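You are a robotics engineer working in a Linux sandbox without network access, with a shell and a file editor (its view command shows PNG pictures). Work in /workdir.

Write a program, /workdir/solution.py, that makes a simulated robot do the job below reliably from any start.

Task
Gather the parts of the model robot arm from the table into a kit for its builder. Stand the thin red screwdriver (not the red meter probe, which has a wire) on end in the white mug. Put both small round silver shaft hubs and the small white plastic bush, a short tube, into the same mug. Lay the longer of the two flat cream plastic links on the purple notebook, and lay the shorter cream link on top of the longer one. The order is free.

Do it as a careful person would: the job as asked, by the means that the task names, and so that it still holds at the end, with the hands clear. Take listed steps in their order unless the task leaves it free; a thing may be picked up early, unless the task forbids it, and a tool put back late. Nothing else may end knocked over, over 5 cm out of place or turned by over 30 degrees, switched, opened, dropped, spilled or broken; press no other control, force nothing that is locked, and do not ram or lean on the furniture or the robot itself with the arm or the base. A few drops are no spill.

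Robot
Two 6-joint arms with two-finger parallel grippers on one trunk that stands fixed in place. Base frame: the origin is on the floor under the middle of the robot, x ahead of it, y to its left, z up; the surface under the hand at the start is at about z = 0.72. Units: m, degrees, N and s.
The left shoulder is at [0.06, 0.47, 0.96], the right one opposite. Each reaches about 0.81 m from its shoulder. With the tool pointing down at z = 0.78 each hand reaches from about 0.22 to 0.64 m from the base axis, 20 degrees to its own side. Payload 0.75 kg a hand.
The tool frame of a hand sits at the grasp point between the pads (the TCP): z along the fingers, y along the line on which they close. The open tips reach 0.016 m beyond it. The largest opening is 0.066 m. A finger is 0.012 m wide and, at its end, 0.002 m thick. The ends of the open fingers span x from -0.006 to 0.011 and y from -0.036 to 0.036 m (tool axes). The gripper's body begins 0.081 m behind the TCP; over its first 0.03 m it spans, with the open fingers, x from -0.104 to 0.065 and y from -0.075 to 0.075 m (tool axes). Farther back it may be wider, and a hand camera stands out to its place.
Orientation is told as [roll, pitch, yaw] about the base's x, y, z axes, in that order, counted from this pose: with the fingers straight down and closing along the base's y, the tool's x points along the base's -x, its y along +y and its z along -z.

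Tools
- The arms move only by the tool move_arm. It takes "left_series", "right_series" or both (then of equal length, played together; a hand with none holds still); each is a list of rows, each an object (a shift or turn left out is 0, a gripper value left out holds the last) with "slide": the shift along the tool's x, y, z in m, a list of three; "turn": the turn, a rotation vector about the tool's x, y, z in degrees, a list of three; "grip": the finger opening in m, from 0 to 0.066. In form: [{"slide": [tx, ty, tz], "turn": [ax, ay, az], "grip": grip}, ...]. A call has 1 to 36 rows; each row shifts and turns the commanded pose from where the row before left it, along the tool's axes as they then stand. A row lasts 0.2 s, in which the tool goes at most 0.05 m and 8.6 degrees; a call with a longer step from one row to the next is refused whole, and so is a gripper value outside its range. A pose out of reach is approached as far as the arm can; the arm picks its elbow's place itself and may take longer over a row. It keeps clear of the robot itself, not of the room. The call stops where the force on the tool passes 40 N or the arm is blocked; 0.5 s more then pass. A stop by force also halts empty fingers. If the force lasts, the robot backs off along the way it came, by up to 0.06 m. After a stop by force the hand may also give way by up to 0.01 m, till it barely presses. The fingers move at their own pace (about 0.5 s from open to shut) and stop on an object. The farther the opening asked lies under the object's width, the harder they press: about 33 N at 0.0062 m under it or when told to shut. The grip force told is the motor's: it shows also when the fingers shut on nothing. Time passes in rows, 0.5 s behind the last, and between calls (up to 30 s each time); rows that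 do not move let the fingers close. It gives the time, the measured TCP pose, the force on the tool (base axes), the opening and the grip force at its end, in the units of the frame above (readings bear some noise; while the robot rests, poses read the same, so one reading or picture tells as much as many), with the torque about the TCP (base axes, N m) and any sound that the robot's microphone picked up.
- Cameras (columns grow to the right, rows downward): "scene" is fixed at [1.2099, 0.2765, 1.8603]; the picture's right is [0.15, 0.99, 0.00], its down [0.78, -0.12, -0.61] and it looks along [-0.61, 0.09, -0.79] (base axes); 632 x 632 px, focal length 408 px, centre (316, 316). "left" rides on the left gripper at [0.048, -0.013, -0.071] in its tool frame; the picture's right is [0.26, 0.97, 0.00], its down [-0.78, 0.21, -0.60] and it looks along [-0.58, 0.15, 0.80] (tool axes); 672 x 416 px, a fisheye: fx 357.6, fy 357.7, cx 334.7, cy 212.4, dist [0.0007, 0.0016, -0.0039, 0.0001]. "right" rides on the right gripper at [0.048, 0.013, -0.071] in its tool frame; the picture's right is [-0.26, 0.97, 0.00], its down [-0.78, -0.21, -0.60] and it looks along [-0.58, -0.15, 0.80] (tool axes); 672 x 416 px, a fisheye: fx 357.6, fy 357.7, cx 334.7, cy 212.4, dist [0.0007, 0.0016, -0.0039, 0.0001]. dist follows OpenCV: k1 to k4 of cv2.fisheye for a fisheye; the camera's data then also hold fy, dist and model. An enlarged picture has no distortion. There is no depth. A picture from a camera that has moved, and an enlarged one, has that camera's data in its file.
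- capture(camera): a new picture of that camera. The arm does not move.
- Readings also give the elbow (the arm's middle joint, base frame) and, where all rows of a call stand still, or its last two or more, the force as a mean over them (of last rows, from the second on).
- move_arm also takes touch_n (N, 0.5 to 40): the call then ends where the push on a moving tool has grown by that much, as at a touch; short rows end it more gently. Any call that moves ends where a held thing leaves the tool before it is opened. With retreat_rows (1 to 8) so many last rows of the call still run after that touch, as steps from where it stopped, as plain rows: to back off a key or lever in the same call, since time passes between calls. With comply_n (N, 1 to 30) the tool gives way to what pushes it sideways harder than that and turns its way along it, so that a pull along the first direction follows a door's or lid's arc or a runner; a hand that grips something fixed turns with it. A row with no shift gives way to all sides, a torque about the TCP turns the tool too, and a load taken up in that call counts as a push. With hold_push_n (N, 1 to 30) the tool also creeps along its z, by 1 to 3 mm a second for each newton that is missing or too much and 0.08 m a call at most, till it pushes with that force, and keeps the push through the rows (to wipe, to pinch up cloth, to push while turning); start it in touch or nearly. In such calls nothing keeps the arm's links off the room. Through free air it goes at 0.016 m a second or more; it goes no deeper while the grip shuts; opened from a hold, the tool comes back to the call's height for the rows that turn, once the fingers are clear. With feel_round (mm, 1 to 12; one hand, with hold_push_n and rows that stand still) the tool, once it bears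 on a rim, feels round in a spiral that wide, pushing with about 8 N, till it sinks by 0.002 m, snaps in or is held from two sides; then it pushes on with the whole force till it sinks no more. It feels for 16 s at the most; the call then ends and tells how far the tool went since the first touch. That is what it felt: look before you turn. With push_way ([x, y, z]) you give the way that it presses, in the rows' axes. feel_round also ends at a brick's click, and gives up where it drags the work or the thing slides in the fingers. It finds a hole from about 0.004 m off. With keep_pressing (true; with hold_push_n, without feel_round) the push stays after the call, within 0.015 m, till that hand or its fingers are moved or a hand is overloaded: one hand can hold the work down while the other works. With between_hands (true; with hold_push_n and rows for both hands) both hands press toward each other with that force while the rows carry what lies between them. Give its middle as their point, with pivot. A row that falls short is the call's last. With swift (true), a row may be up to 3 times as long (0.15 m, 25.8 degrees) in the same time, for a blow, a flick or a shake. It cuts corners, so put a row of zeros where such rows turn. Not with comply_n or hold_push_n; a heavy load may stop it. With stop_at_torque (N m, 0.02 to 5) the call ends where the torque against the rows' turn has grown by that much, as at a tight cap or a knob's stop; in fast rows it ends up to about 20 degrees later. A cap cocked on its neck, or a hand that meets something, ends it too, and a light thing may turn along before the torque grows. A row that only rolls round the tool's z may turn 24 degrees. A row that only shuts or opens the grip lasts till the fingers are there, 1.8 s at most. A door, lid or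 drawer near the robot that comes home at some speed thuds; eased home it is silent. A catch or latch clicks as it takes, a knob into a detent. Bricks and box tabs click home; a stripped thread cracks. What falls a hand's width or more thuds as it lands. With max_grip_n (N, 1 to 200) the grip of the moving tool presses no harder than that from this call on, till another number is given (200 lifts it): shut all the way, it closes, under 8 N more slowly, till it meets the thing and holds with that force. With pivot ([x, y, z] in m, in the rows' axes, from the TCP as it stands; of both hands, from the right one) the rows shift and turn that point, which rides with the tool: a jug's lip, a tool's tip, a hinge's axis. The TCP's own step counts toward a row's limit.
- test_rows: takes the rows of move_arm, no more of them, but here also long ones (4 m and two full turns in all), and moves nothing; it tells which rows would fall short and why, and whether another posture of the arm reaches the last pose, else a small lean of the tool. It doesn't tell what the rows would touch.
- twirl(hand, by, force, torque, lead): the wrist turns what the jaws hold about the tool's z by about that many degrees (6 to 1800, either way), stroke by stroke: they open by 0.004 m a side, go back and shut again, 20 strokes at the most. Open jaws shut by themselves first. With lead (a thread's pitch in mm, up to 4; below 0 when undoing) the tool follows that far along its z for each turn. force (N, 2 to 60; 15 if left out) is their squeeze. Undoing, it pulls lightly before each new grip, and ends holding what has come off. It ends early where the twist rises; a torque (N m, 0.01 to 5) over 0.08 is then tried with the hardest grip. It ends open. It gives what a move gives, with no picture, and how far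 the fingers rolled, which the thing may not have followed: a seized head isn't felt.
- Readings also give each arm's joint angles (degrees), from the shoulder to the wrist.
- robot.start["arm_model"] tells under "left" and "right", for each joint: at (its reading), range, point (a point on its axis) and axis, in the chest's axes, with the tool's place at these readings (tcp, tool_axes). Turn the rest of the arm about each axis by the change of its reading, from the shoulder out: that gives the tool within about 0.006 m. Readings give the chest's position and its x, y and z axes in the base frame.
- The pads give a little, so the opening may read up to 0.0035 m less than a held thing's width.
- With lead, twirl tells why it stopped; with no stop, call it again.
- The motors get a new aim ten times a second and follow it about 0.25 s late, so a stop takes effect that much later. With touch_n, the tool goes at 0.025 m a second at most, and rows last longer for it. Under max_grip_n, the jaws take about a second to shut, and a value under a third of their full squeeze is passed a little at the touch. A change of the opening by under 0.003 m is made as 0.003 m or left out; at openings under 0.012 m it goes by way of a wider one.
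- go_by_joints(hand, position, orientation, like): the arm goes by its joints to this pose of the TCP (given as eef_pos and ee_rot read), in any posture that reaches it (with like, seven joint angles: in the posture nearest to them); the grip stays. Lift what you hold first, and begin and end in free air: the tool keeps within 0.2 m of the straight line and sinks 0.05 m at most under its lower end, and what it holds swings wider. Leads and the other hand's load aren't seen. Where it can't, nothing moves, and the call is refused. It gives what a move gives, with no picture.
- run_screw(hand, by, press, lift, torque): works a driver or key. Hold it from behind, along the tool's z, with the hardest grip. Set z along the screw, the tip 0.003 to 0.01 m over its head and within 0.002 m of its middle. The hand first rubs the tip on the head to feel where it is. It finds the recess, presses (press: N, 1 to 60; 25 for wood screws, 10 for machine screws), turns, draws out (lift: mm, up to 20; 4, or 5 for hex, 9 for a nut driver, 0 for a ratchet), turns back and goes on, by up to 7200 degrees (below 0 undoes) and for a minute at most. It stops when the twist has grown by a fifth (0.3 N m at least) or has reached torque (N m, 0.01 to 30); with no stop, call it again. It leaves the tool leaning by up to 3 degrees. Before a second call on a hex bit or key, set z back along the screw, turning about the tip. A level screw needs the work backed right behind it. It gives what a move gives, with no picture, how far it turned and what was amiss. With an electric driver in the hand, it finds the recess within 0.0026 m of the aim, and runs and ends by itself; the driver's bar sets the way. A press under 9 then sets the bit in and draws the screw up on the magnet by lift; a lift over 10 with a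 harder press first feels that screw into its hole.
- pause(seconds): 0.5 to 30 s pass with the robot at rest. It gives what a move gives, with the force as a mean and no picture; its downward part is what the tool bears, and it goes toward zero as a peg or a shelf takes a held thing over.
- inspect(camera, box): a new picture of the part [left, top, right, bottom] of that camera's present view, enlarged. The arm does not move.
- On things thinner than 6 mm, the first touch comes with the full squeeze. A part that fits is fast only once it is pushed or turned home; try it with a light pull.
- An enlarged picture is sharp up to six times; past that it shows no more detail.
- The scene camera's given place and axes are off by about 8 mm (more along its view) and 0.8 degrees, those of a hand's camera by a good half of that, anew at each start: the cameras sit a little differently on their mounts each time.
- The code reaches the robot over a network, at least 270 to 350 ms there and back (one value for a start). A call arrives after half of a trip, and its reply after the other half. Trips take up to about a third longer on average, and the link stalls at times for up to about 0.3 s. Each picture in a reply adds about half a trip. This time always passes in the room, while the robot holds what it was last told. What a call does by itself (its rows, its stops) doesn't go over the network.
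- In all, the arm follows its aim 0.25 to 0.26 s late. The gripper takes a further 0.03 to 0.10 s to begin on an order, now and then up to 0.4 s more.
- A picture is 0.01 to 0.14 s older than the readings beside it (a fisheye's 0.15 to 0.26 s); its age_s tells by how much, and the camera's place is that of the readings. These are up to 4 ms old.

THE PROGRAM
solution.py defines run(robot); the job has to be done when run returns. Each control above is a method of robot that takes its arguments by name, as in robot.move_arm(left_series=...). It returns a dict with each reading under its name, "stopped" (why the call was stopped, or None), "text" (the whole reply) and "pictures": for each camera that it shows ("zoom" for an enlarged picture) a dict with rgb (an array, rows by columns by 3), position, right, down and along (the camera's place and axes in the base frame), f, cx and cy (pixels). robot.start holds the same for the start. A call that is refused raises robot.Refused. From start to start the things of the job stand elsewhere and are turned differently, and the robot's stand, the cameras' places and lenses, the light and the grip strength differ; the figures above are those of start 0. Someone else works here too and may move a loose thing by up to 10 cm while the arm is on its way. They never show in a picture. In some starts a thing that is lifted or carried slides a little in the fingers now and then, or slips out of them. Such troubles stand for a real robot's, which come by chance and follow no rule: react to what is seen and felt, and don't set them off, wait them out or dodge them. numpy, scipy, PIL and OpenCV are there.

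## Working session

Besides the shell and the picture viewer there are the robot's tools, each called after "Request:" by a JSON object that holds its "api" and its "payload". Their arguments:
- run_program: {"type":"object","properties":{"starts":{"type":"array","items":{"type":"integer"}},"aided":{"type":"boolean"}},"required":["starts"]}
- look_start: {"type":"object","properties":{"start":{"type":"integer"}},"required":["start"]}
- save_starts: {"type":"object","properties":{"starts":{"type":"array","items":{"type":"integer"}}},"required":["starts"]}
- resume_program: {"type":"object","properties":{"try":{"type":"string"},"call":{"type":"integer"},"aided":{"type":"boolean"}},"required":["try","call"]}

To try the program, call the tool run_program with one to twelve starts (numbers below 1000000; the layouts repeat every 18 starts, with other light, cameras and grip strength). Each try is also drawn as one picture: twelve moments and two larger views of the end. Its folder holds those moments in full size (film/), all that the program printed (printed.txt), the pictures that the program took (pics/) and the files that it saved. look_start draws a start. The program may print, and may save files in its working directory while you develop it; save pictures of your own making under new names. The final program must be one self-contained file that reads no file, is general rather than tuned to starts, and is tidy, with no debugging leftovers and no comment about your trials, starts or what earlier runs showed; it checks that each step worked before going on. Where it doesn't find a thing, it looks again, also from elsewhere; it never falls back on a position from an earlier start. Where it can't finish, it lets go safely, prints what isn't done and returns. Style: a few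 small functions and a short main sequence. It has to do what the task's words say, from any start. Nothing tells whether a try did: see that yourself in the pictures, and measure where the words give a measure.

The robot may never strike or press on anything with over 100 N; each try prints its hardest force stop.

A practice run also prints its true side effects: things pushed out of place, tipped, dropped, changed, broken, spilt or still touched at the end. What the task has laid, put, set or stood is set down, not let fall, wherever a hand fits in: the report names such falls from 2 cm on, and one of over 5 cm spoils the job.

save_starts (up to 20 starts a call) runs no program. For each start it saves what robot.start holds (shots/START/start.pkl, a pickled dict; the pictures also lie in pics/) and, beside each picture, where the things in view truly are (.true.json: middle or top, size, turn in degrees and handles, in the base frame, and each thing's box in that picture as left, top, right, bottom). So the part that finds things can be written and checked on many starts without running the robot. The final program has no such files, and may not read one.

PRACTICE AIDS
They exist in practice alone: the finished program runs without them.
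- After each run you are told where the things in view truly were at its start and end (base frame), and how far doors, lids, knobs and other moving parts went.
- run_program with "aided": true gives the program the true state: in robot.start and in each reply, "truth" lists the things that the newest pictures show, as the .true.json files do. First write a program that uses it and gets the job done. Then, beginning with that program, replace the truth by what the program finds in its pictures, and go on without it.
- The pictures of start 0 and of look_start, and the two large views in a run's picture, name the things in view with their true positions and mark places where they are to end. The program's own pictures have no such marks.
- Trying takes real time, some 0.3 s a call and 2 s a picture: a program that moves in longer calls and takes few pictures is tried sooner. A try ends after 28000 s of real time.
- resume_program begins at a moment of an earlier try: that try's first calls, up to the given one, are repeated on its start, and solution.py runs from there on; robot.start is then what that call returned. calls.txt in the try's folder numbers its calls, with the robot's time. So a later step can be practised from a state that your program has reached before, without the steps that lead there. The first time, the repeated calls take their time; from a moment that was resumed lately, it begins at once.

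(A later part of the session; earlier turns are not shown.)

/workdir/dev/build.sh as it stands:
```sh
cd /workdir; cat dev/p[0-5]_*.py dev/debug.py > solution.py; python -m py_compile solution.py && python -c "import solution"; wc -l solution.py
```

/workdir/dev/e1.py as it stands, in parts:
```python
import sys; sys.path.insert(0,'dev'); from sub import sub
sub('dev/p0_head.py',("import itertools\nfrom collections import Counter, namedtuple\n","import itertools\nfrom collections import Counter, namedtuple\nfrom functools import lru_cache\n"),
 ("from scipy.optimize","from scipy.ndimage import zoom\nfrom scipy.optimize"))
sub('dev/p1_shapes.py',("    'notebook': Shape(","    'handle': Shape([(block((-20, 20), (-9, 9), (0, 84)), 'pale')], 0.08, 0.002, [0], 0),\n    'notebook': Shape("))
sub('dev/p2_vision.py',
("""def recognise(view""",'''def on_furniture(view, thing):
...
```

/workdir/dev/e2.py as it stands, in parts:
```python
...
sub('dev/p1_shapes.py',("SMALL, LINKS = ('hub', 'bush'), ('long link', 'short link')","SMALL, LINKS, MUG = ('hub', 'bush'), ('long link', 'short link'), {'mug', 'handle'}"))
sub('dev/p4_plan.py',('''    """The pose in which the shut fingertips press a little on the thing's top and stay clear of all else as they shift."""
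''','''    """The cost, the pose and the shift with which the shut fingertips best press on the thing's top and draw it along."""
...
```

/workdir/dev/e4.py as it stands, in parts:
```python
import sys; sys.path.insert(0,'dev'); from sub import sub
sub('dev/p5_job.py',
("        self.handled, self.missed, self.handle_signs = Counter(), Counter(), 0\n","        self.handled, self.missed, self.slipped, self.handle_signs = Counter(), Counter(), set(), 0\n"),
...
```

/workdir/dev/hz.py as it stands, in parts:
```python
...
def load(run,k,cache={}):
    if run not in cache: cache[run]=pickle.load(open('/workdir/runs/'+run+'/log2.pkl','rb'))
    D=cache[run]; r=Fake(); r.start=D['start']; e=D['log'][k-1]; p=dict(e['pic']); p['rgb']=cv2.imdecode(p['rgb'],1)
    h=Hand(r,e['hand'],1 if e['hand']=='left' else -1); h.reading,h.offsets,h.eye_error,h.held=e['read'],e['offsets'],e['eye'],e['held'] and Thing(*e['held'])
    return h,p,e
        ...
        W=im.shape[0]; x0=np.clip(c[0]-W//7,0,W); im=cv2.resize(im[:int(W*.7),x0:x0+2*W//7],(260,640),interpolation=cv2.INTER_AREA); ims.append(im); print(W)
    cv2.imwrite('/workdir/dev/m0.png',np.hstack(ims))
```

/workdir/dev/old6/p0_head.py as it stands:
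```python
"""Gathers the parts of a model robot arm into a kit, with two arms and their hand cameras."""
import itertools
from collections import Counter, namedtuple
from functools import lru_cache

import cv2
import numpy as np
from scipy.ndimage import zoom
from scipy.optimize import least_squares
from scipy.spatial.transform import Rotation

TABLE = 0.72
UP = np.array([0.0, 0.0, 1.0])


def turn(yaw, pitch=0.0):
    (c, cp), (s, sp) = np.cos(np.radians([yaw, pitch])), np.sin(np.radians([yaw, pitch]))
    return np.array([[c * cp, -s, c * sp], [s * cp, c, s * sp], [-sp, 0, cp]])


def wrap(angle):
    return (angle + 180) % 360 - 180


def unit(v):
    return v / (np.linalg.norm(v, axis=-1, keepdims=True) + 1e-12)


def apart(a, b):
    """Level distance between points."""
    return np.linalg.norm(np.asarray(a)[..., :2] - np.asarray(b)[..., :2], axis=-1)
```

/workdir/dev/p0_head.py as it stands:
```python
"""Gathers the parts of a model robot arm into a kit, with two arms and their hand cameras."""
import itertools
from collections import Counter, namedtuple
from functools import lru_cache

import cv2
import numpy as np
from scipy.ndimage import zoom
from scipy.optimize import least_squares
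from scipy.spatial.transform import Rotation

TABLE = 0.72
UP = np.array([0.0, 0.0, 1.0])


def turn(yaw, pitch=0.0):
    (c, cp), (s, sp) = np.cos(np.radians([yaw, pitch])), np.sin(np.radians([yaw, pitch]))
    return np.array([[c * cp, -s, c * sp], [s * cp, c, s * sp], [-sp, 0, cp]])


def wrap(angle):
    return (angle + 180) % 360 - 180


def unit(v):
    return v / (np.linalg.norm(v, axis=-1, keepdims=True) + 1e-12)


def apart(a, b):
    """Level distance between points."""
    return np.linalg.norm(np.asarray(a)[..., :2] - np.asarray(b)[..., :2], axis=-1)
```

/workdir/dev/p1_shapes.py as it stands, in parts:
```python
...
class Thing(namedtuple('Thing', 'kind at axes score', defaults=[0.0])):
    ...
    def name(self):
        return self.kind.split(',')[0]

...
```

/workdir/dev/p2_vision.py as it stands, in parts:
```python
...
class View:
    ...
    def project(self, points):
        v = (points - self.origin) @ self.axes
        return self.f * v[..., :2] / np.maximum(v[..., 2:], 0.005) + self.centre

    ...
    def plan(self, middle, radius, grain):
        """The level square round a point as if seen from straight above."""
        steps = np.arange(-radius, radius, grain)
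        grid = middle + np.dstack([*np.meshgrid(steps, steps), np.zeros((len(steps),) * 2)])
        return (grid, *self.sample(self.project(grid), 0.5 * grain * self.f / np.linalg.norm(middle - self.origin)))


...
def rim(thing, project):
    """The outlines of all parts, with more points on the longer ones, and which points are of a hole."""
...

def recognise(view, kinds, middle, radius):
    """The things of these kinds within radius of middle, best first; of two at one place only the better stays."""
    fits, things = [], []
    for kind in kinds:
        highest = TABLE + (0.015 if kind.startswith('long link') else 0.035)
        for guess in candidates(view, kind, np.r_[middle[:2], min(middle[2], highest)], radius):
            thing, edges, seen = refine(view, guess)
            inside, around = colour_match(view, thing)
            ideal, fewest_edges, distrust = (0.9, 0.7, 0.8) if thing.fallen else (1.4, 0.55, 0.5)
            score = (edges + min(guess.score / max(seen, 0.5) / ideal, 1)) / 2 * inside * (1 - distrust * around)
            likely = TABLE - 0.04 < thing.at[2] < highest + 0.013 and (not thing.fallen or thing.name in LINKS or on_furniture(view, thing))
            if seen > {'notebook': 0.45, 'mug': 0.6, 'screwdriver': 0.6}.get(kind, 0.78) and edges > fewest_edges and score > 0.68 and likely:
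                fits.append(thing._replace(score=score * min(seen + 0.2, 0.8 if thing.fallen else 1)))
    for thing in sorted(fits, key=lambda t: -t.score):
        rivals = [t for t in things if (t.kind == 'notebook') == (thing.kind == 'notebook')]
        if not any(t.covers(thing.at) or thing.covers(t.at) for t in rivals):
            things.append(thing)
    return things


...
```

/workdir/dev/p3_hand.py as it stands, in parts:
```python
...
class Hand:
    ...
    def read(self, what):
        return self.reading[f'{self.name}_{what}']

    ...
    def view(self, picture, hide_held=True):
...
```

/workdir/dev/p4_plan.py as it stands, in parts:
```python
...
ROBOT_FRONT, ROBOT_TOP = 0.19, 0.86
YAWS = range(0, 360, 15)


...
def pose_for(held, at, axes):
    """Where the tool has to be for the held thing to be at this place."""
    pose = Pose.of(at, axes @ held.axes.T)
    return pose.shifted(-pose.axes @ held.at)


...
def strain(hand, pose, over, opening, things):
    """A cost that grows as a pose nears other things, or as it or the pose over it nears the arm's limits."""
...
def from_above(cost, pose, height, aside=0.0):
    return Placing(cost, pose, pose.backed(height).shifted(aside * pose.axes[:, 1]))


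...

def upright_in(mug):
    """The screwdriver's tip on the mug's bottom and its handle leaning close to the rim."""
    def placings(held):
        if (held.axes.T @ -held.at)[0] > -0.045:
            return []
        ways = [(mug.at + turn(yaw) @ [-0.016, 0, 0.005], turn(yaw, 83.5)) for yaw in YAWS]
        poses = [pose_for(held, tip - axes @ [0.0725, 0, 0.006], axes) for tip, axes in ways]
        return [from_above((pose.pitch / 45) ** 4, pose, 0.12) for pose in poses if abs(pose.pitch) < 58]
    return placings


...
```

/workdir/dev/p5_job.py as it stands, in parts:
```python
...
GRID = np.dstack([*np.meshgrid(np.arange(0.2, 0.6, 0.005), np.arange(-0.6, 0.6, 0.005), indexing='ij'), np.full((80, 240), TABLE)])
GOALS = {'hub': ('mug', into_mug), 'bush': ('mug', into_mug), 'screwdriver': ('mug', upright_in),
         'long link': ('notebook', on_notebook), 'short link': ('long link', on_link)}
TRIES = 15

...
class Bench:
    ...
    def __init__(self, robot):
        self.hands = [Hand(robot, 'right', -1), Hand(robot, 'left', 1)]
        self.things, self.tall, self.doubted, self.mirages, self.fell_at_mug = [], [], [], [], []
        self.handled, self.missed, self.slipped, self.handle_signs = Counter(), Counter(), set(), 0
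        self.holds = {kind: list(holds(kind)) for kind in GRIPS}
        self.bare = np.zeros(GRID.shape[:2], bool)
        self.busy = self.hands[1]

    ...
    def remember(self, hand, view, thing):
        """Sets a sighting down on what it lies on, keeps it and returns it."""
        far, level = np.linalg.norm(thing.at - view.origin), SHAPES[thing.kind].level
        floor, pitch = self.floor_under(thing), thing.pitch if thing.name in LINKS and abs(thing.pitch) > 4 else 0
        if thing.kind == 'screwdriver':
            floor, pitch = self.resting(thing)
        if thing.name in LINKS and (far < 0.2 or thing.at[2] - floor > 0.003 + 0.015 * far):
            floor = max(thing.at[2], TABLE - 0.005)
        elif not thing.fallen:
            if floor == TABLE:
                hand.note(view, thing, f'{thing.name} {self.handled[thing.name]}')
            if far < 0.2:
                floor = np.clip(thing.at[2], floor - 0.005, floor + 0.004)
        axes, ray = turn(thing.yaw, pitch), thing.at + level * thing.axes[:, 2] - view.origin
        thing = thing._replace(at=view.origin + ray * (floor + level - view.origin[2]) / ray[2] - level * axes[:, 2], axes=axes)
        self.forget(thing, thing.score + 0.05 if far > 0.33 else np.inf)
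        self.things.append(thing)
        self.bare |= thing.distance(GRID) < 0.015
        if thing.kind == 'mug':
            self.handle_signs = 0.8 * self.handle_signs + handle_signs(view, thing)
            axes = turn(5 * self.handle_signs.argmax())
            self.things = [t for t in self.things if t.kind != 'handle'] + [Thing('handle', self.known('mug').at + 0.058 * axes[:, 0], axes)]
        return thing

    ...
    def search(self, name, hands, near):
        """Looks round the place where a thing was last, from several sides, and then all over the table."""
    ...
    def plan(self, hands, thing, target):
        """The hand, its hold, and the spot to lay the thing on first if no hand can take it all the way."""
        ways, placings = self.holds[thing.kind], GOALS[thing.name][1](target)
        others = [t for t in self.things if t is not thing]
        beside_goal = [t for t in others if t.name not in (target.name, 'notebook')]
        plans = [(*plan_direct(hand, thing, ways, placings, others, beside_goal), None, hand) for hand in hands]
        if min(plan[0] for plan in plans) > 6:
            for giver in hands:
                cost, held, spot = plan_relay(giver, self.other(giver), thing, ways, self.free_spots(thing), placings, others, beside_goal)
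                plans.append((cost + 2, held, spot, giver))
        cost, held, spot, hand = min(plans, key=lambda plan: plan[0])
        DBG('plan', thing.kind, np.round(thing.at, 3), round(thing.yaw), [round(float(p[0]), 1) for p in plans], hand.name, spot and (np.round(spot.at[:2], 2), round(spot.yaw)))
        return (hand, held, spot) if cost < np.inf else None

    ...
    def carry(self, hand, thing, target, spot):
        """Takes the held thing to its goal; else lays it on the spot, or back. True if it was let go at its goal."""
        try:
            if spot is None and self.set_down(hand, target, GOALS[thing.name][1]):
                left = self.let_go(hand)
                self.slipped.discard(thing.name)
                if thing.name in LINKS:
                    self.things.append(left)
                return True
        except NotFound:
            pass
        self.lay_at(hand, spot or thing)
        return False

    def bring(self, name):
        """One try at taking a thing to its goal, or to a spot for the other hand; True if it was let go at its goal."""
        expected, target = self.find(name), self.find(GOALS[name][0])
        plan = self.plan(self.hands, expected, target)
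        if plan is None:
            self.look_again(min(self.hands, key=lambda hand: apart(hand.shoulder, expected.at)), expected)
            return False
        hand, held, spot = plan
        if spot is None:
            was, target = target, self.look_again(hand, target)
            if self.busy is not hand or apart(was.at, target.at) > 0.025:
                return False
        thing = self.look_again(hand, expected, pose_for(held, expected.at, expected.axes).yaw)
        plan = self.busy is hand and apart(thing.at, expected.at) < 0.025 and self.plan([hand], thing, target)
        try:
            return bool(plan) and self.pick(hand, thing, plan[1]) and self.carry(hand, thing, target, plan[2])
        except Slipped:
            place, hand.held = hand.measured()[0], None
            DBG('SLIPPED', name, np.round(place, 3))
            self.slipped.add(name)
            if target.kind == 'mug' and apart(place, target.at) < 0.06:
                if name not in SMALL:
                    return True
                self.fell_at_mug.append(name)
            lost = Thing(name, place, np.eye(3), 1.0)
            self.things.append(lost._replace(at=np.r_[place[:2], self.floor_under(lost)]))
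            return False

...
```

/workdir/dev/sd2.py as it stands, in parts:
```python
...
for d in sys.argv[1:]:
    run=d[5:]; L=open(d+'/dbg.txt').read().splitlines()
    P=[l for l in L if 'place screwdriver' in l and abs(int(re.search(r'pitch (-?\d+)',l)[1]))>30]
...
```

```bash
cd /workdir && cat dev/hz.py; cat > dev/mb.py <<'EOF'
import sys,re; sys.path.insert(0,'dev')
from hz import *
tiles=[]
for d in sys.argv[1:]:
    run=d[5:]; L=open(d+'/dbg.txt').read().splitlines()
    i=[n for n,l in enumerate(L) if 'plan screwdriver' in l][0]
    l=[l for l in L[i:] if 'confirm mug' in l][0]
    k=int(re.match(r'\[(\d+)',l)[1])-1
    h,p,e=load(run,k); v=h.view(p)
    m=recognise(v,['mug'],np.array([t['centre'] for t in e['truth'] if t['name']=='mug'][0])*[1,1,0]+[0,0,.72],.08)
    if not m: print(run,'none'); continue
    m=m[0]
    steps=np.arange(-.045,.045,.0004); grid=m.at+.012*UP+np.dstack([*np.meshgrid(steps,steps),np.zeros((len(steps),)*2)])
    im=cv2.remap(v.rgb,v.project(grid).astype(np.float32),None,cv2.INTER_LINEAR)
    cv2.circle(im,(112,112),40,(255,0,0),1); cv2.putText(im,run[-3:],(2,14),0,.5,(0,0,255),1)
    tiles.append(im)
    load.__defaults__[0].clear()
while len(tiles)%6: tiles.append(tiles[0]*0)
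cv2.imwrite('dev/m0.png',np.vstack([np.hstack(tiles[i:i+6]) for i in range(0,len(tiles),6)])[...,::-1])
EOF
python dev/mb.py runs/025_* runs/024_start9[6-9] runs/024_start10[01]
```

```text
import sys,pickle,cv2,numpy as np
sys.path.insert(0,'/workdir'); from solution import *
class Fake: pass
def load(run,k,cache={}):
    if run not in cache: cache[run]=pickle.load(open('/workdir/runs/'+run+'/log2.pkl','rb'))
    D=cache[run]; r=Fake(); r.start=D['start']; e=D['log'][k-1]; p=dict(e['pic']); p['rgb']=cv2.imdecode(p['rgb'],1)
    h=Hand(r,e['hand'],1 if e['hand']=='left' else -1); h.reading,h.offsets,h.eye_error,h.held=e['read'],e['offsets'],e['eye'],e['held'] and Thing(*e['held'])
    return h,p,e
if __name__=='__main__':
    ims=[]
    for a in sys.argv[1:]:
        run,k=a.split(':'); h,p,e=load(run,int(k)); v=h.view(p); im=p['rgb'][...,::-1].copy()
        t=Thing(h.held.kind,v.tool[0]+v.tool[1]@h.held.at,v.tool[1]@h.held.axes)
        q=v.project(rim(t,v.project)[0]); c=v.project(t.place([-.03,0,.005])).astype(int)
        for u in q: cv2.circle(im,tuple(np.round(u).astype(int)),1,(0,255,0),-1)
        W=im.shape[0]; x0=np.clip(c[0]-W//7,0,W); im=cv2.resize(im[:int(W*.7),x0:x0+2*W//7],(260,640),interpolation=cv2.INTER_AREA); ims.append(im); print(W)
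    cv2.imwrite('/workdir/dev/m0.png',np.hstack(ims))
025_start114 none
025_start115 none
025_start116 none
025_start117 none
025_start118 none
025_start119 none
025_start120 none
025_start121 none
025_start122 none
025_start123 none
025_start124 none
025_start125 none
024_start96 none
024_start97 none
024_start98 none
024_start99 none
024_start100 none
024_start101 noneTraceback (most recent call last):
  File "/workdir/dev/mb.py", line 19, in <module>
    cv2.imwrite('dev/m0.png',np.vstack([np.hstack(tiles[i:i+6]) for i in range(0,len(tiles),6)])[...,::-1])
                             ~~~~~~~~~^^^^^^^^^^^^^^^^^^^^^^^^^^^^^^^^^^^^^^^^^^^^^^^^^^^^^^^^^^
    return _nx.concatenate(arrs, 0, dtype=dtype, casting=casting)
           ~~~~~~~~~~~~~~~^^^^^^^^^^^^^^^^^^^^^^^^^^^^^^^^^^^^^^^
ValueError: need at least one array to concatenate
```

View /workdir/dev/m0.png

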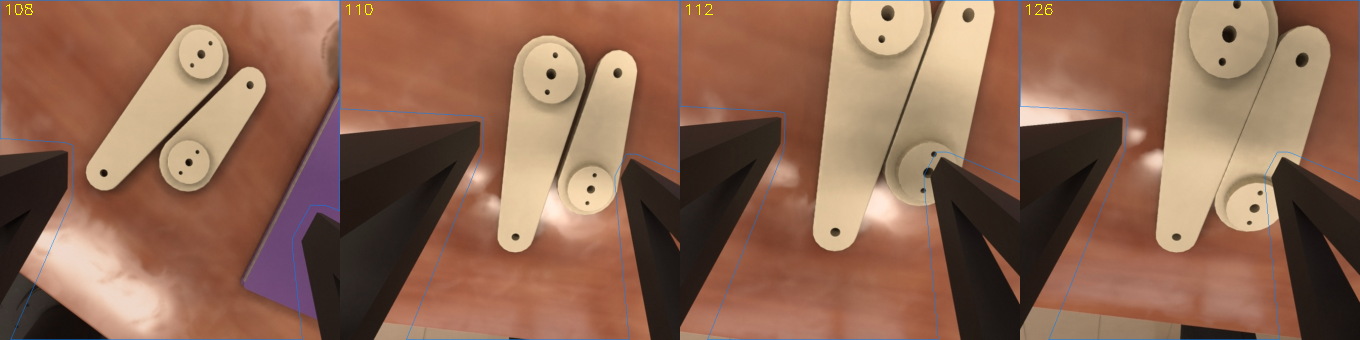

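```bash
cd /workdir && sed -i 's/\[1\])-1$/[1])/' dev/mb.py && python dev/mb.py runs/025_* runs/024_start9[6-9] runs/024_start10[01]
```

```text
[ WARN:0@1.615] global loadsave.cpp:1063 imwrite_ Unsupported depth image for selected encoder is fallbacked to CV_8U.
```

View /workdir/dev/m0.png

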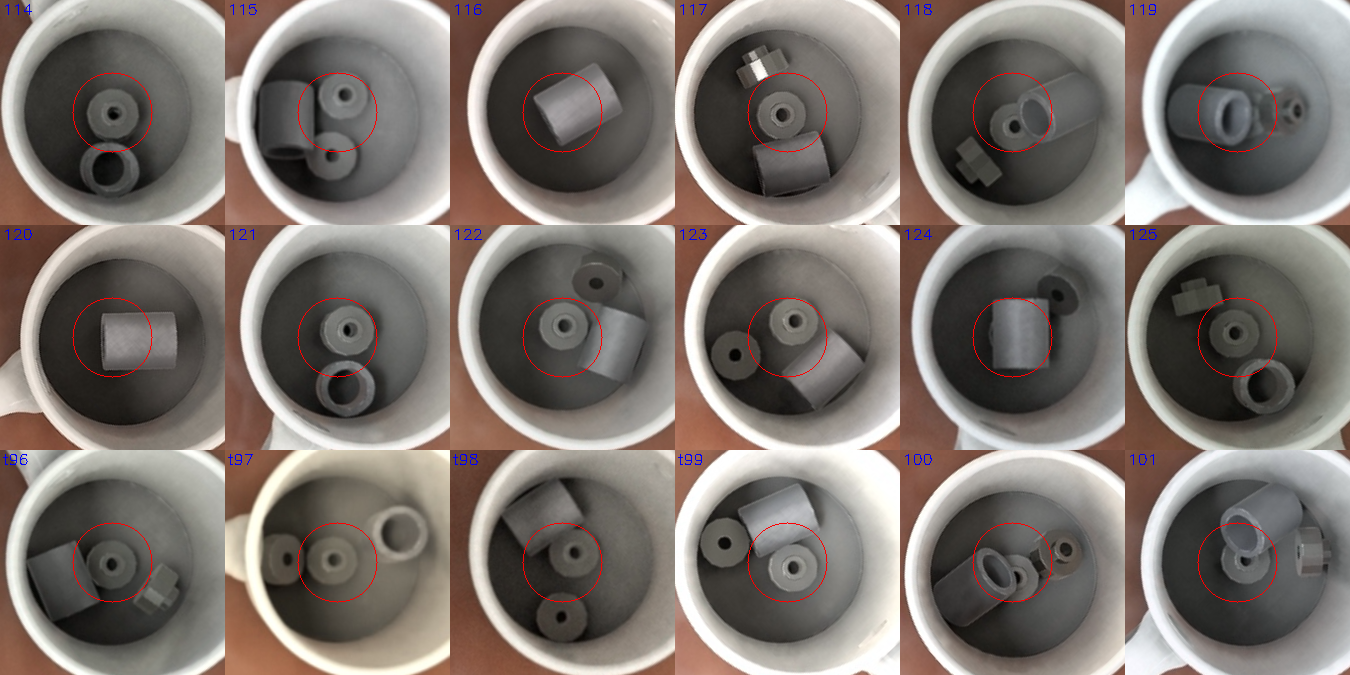

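```bash
cd /workdir && python - <<'EOF'
import sys; sys.path.insert(0,'dev'); from sub import sub
sub('dev/p2_vision.py',
('''def recognise(view''','''def clutter(view, mug):
    """For each of the YAWS round the mug's middle, from 0 to 1, how many edges of things are seen on its bottom."""
    grid, tones, _ = view.plan(mug.at + 0.012 * UP, 0.036, 0.0008)
    edges = abs(tones[..., 0] - cv2.GaussianBlur(tones[..., 0], (0, 0), 2)) * (apart(grid, mug.at) < 0.029)
    sums = np.array([(np.minimum(edges, 0.02) * np.exp(-(apart(grid, mug.at + 0.017 * turn(yaw)[:, 0]) / 0.009) ** 2)).sum() for yaw in YAWS])
    return (sums - sums.min()) / (np.ptp(sums) + 0.1)


def recognise(view'''))
sub('dev/p0_head.py',('''UP = np.array([0.0, 0.0, 1.0])
''','''UP = np.array([0.0, 0.0, 1.0])
YAWS = range(0, 360, 15)
'''))
sub('dev/p4_plan.py',('''YAWS = range(0, 360, 15)
''',''))
s=open('dev/mb.py').read()
s=s.replace("    tiles.append(im)","""    for y,c in zip(YAWS,clutter(v,m)): cv2.circle(im,tuple(int(u) for u in 112+40*turn(y)[:2,0]),3,(255*c,255*(1-c),0),-1)
    print(run,'%.3f'%apart(v.origin,m.at),end='; ')
    tiles.append(im)""")
open('dev/mb.py','w').write(s)
EOF
sh dev/build.sh; python dev/mb.py runs/025_* runs/024_start9[6-9] runs/024_start10[01] 2>/dev/null
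```

```text
1203 solution.py
025_start114 0.029; 025_start115 0.040; 025_start116 0.026; 025_start117 0.042; 025_start118 0.025; 025_start119 0.032; 025_start120 0.030; 025_start121 0.029; 025_start122 0.033; 025_start123 0.035; 025_start124 0.032; 025_start125 0.039; 024_start96 0.034; 024_start97 0.048; 024_start98 0.030; 024_start99 0.031; 024_start100 0.025; 024_start101 0.028; 
```

View /workdir/dev/m0.png

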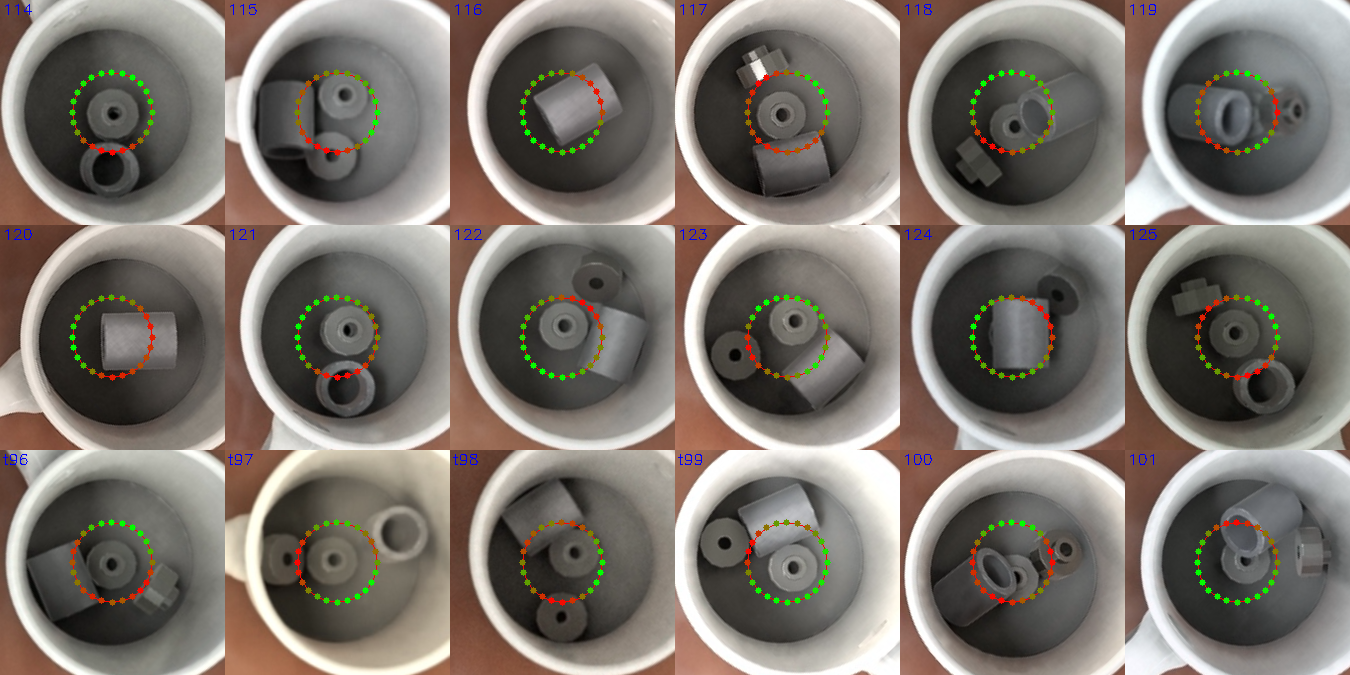

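```bash
cd /workdir && python - <<'EOF'
import sys; sys.path.insert(0,'dev'); from sub import sub
sub('dev/p4_plan.py',
('''def upright_in(mug):
    """The screwdriver's tip on the mug's bottom and its handle leaning close to the rim."""''',
'''def upright_in(mug, cluttered):
    """The screwdriver's tip on a bare part of the mug's bottom and its handle leaning close to the rim."""'''),
('''        ways = [(mug.at + turn(yaw) @ [-0.016, 0, 0.005], turn(yaw, 83.5)) for yaw in YAWS]
        poses = [pose_for(held, tip - axes @ [0.0725, 0, 0.006], axes) for tip, axes in ways]
        return [from_above((pose.pitch / 45) ** 4, pose, 0.12) for pose in poses if abs(pose.pitch) < 58]
''','''        ways = [(mug.at + turn(yaw) @ [0.017, 0, 0.005], turn(yaw + 180, 83.5)) for yaw in YAWS]
        poses = [pose_for(held, tip - axes @ [0.0725, 0, 0.006], axes) for tip, axes in ways]
        return [from_above((pose.pitch / 45) ** 4 + 3 * risk, pose, 0.12) for pose, risk in zip(poses, cluttered) if abs(pose.pitch) < 58]
'''))
sub('dev/p5_job.py',
('''GOALS = {'hub': ('mug', into_mug), 'bush': ('mug', into_mug), 'screwdriver': ('mug', upright_in),
         'long link': ('notebook', on_notebook), 'short link': ('long link', on_link)}
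''','''GOALS = {'hub': 'mug', 'bush': 'mug', 'screwdriver': 'mug', 'long link': 'notebook', 'short link': 'long link'}
'''),
('''        self.handled, self.missed, self.slipped, self.handle_signs = Counter(), Counter(), set(), 0
''','''        self.handled, self.missed, self.slipped = Counter(), Counter(), set()
        self.handle_signs, self.cluttered = 0, np.zeros(len(YAWS))
        self.placings = {'hub': into_mug, 'bush': into_mug, 'screwdriver': lambda mug: upright_in(mug, self.cluttered),
                         'long link': on_notebook, 'short link': on_link}
'''),
('''        if thing.kind == 'mug':
            self.handle_signs =''','''        if thing.kind == 'mug':
            if apart(view.origin, thing.at) < 0.06 and not hand.held:
                self.cluttered = clutter(view, thing)
            self.handle_signs ='''),
("GOALS[thing.name][1](target)","self.placings[thing.name](target)"),
("GOALS[thing.name][1])","self.placings[thing.name])"),
("GOALS[name][0]","GOALS[name]"))
EOF
sh dev/build.sh; cat > dev/mc.py <<'EOF'
import sys,re; sys.path.insert(0,'dev')
from hz import *
for d in sys.argv[1:]:
    run=d[5:]; L=open(d+'/dbg.txt').read().splitlines()
    i=[n for n,l in enumerate(L) if 'plan screwdriver' in l][0]
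    l=[l for l in L[i:] if 'confirm mug' in l][0]
    k=int(re.match(r'\[(\d+)',l)[1])
    h,p,e=load(run,k); v=h.view(p)
    m=recognise(v,['mug'],np.array([t['centre'] for t in e['truth'] if t['name']=='mug'][0])*[1,1,0]+[0,0,.72],.08)[0]
    m=m._replace(at=np.r_[m.at[:2],.72]); C=clutter(v,m)
    P=[l for l in L if 'place screwdriver' in l and abs(int(re.search(r'pitch (-?\d+)',l)[1]))>30]
    k=int(re.match(r'\[(\d+)',P[-1])[1]); h,p,e=load(run,k)
    ways=upright_in(m,0*C)(h.held)
    cost=np.array([c+strain(h,pose,over,.022,[]) for c,pose,over in ways])
    b=(cost+3*C).argmin()
    print(run[-3:],h.name[0],np.round(m.at[:2],2),'p%d'%ways[0].pose.pitch,''.join('%d'%min(c,9) for c in cost),''.join('%d'%min(10*c,9) for c in C),'best %.1f %.2f'%(cost[b],C[b]))
    load.__defaults__[0].clear()
EOF
python dev/mc.py runs/025_* runs/024_start9[6-9] runs/024_start10[01] 2>&1
```

```text
1207 solution.py
114 r [ 0.46 -0.4 ] p-43 996000000039999900000000 223579998642111000000011 best 0.9 0.00
115 r [ 0.43 -0.22] p-39 079900000001999999000000 000258999875456654443321 best 0.6 0.02
116 r [ 0.36 -0.4 ] p-43 892000000002999000000000 753112210000123333457898 best 0.9 0.00
117 r [ 0.34 -0.4 ] p-53 999521111115999511111125 136776679865568997531000 best 2.0 0.03
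118 r [ 0.44 -0.3 ] p-43 199400000008999990000000 345444689974200000001333 best 0.8 0.00
119 r [ 0.35 -0.42] p-43 993100000006999000000002 974112578985456642000369 best 0.9 0.00
120 r [ 0.4  -0.35] p-43 399000000000799400000000 876678975200012333334688 best 0.9 0.00
121 r [ 0.32 -0.34] p-43 299310000000599900000000 456899996410000011123455 best 0.9 0.05
122 r [ 0.38 -0.19] p-44 009980000000999999900000 545431000000122334689986 best 0.9 0.00
123 r [ 0.43 -0.28] p-43 099900000005999991000000 431024545799851000111123 best 0.9 0.13
124 r [ 0.41 -0.39] p-42 999000000001999000000000 865333333321000124568999 best 0.8 0.17
125 r [ 0.45 -0.31] p-43 299300000009999990000000 136899863234578987420000 best 0.9 0.00
t96 r [ 0.46 -0.4 ] p-43 995000000059999900000000 579986678755687420000013 best 0.9 0.00
Traceback (most recent call last):
  File "/workdir/dev/mc.py", line 12, in <module>
    k=int(re.match(r'\[(\d+)',P[-1])[1]); h,p,e=load(run,k)
                              ~^^^^
IndexError: list index out of range
```

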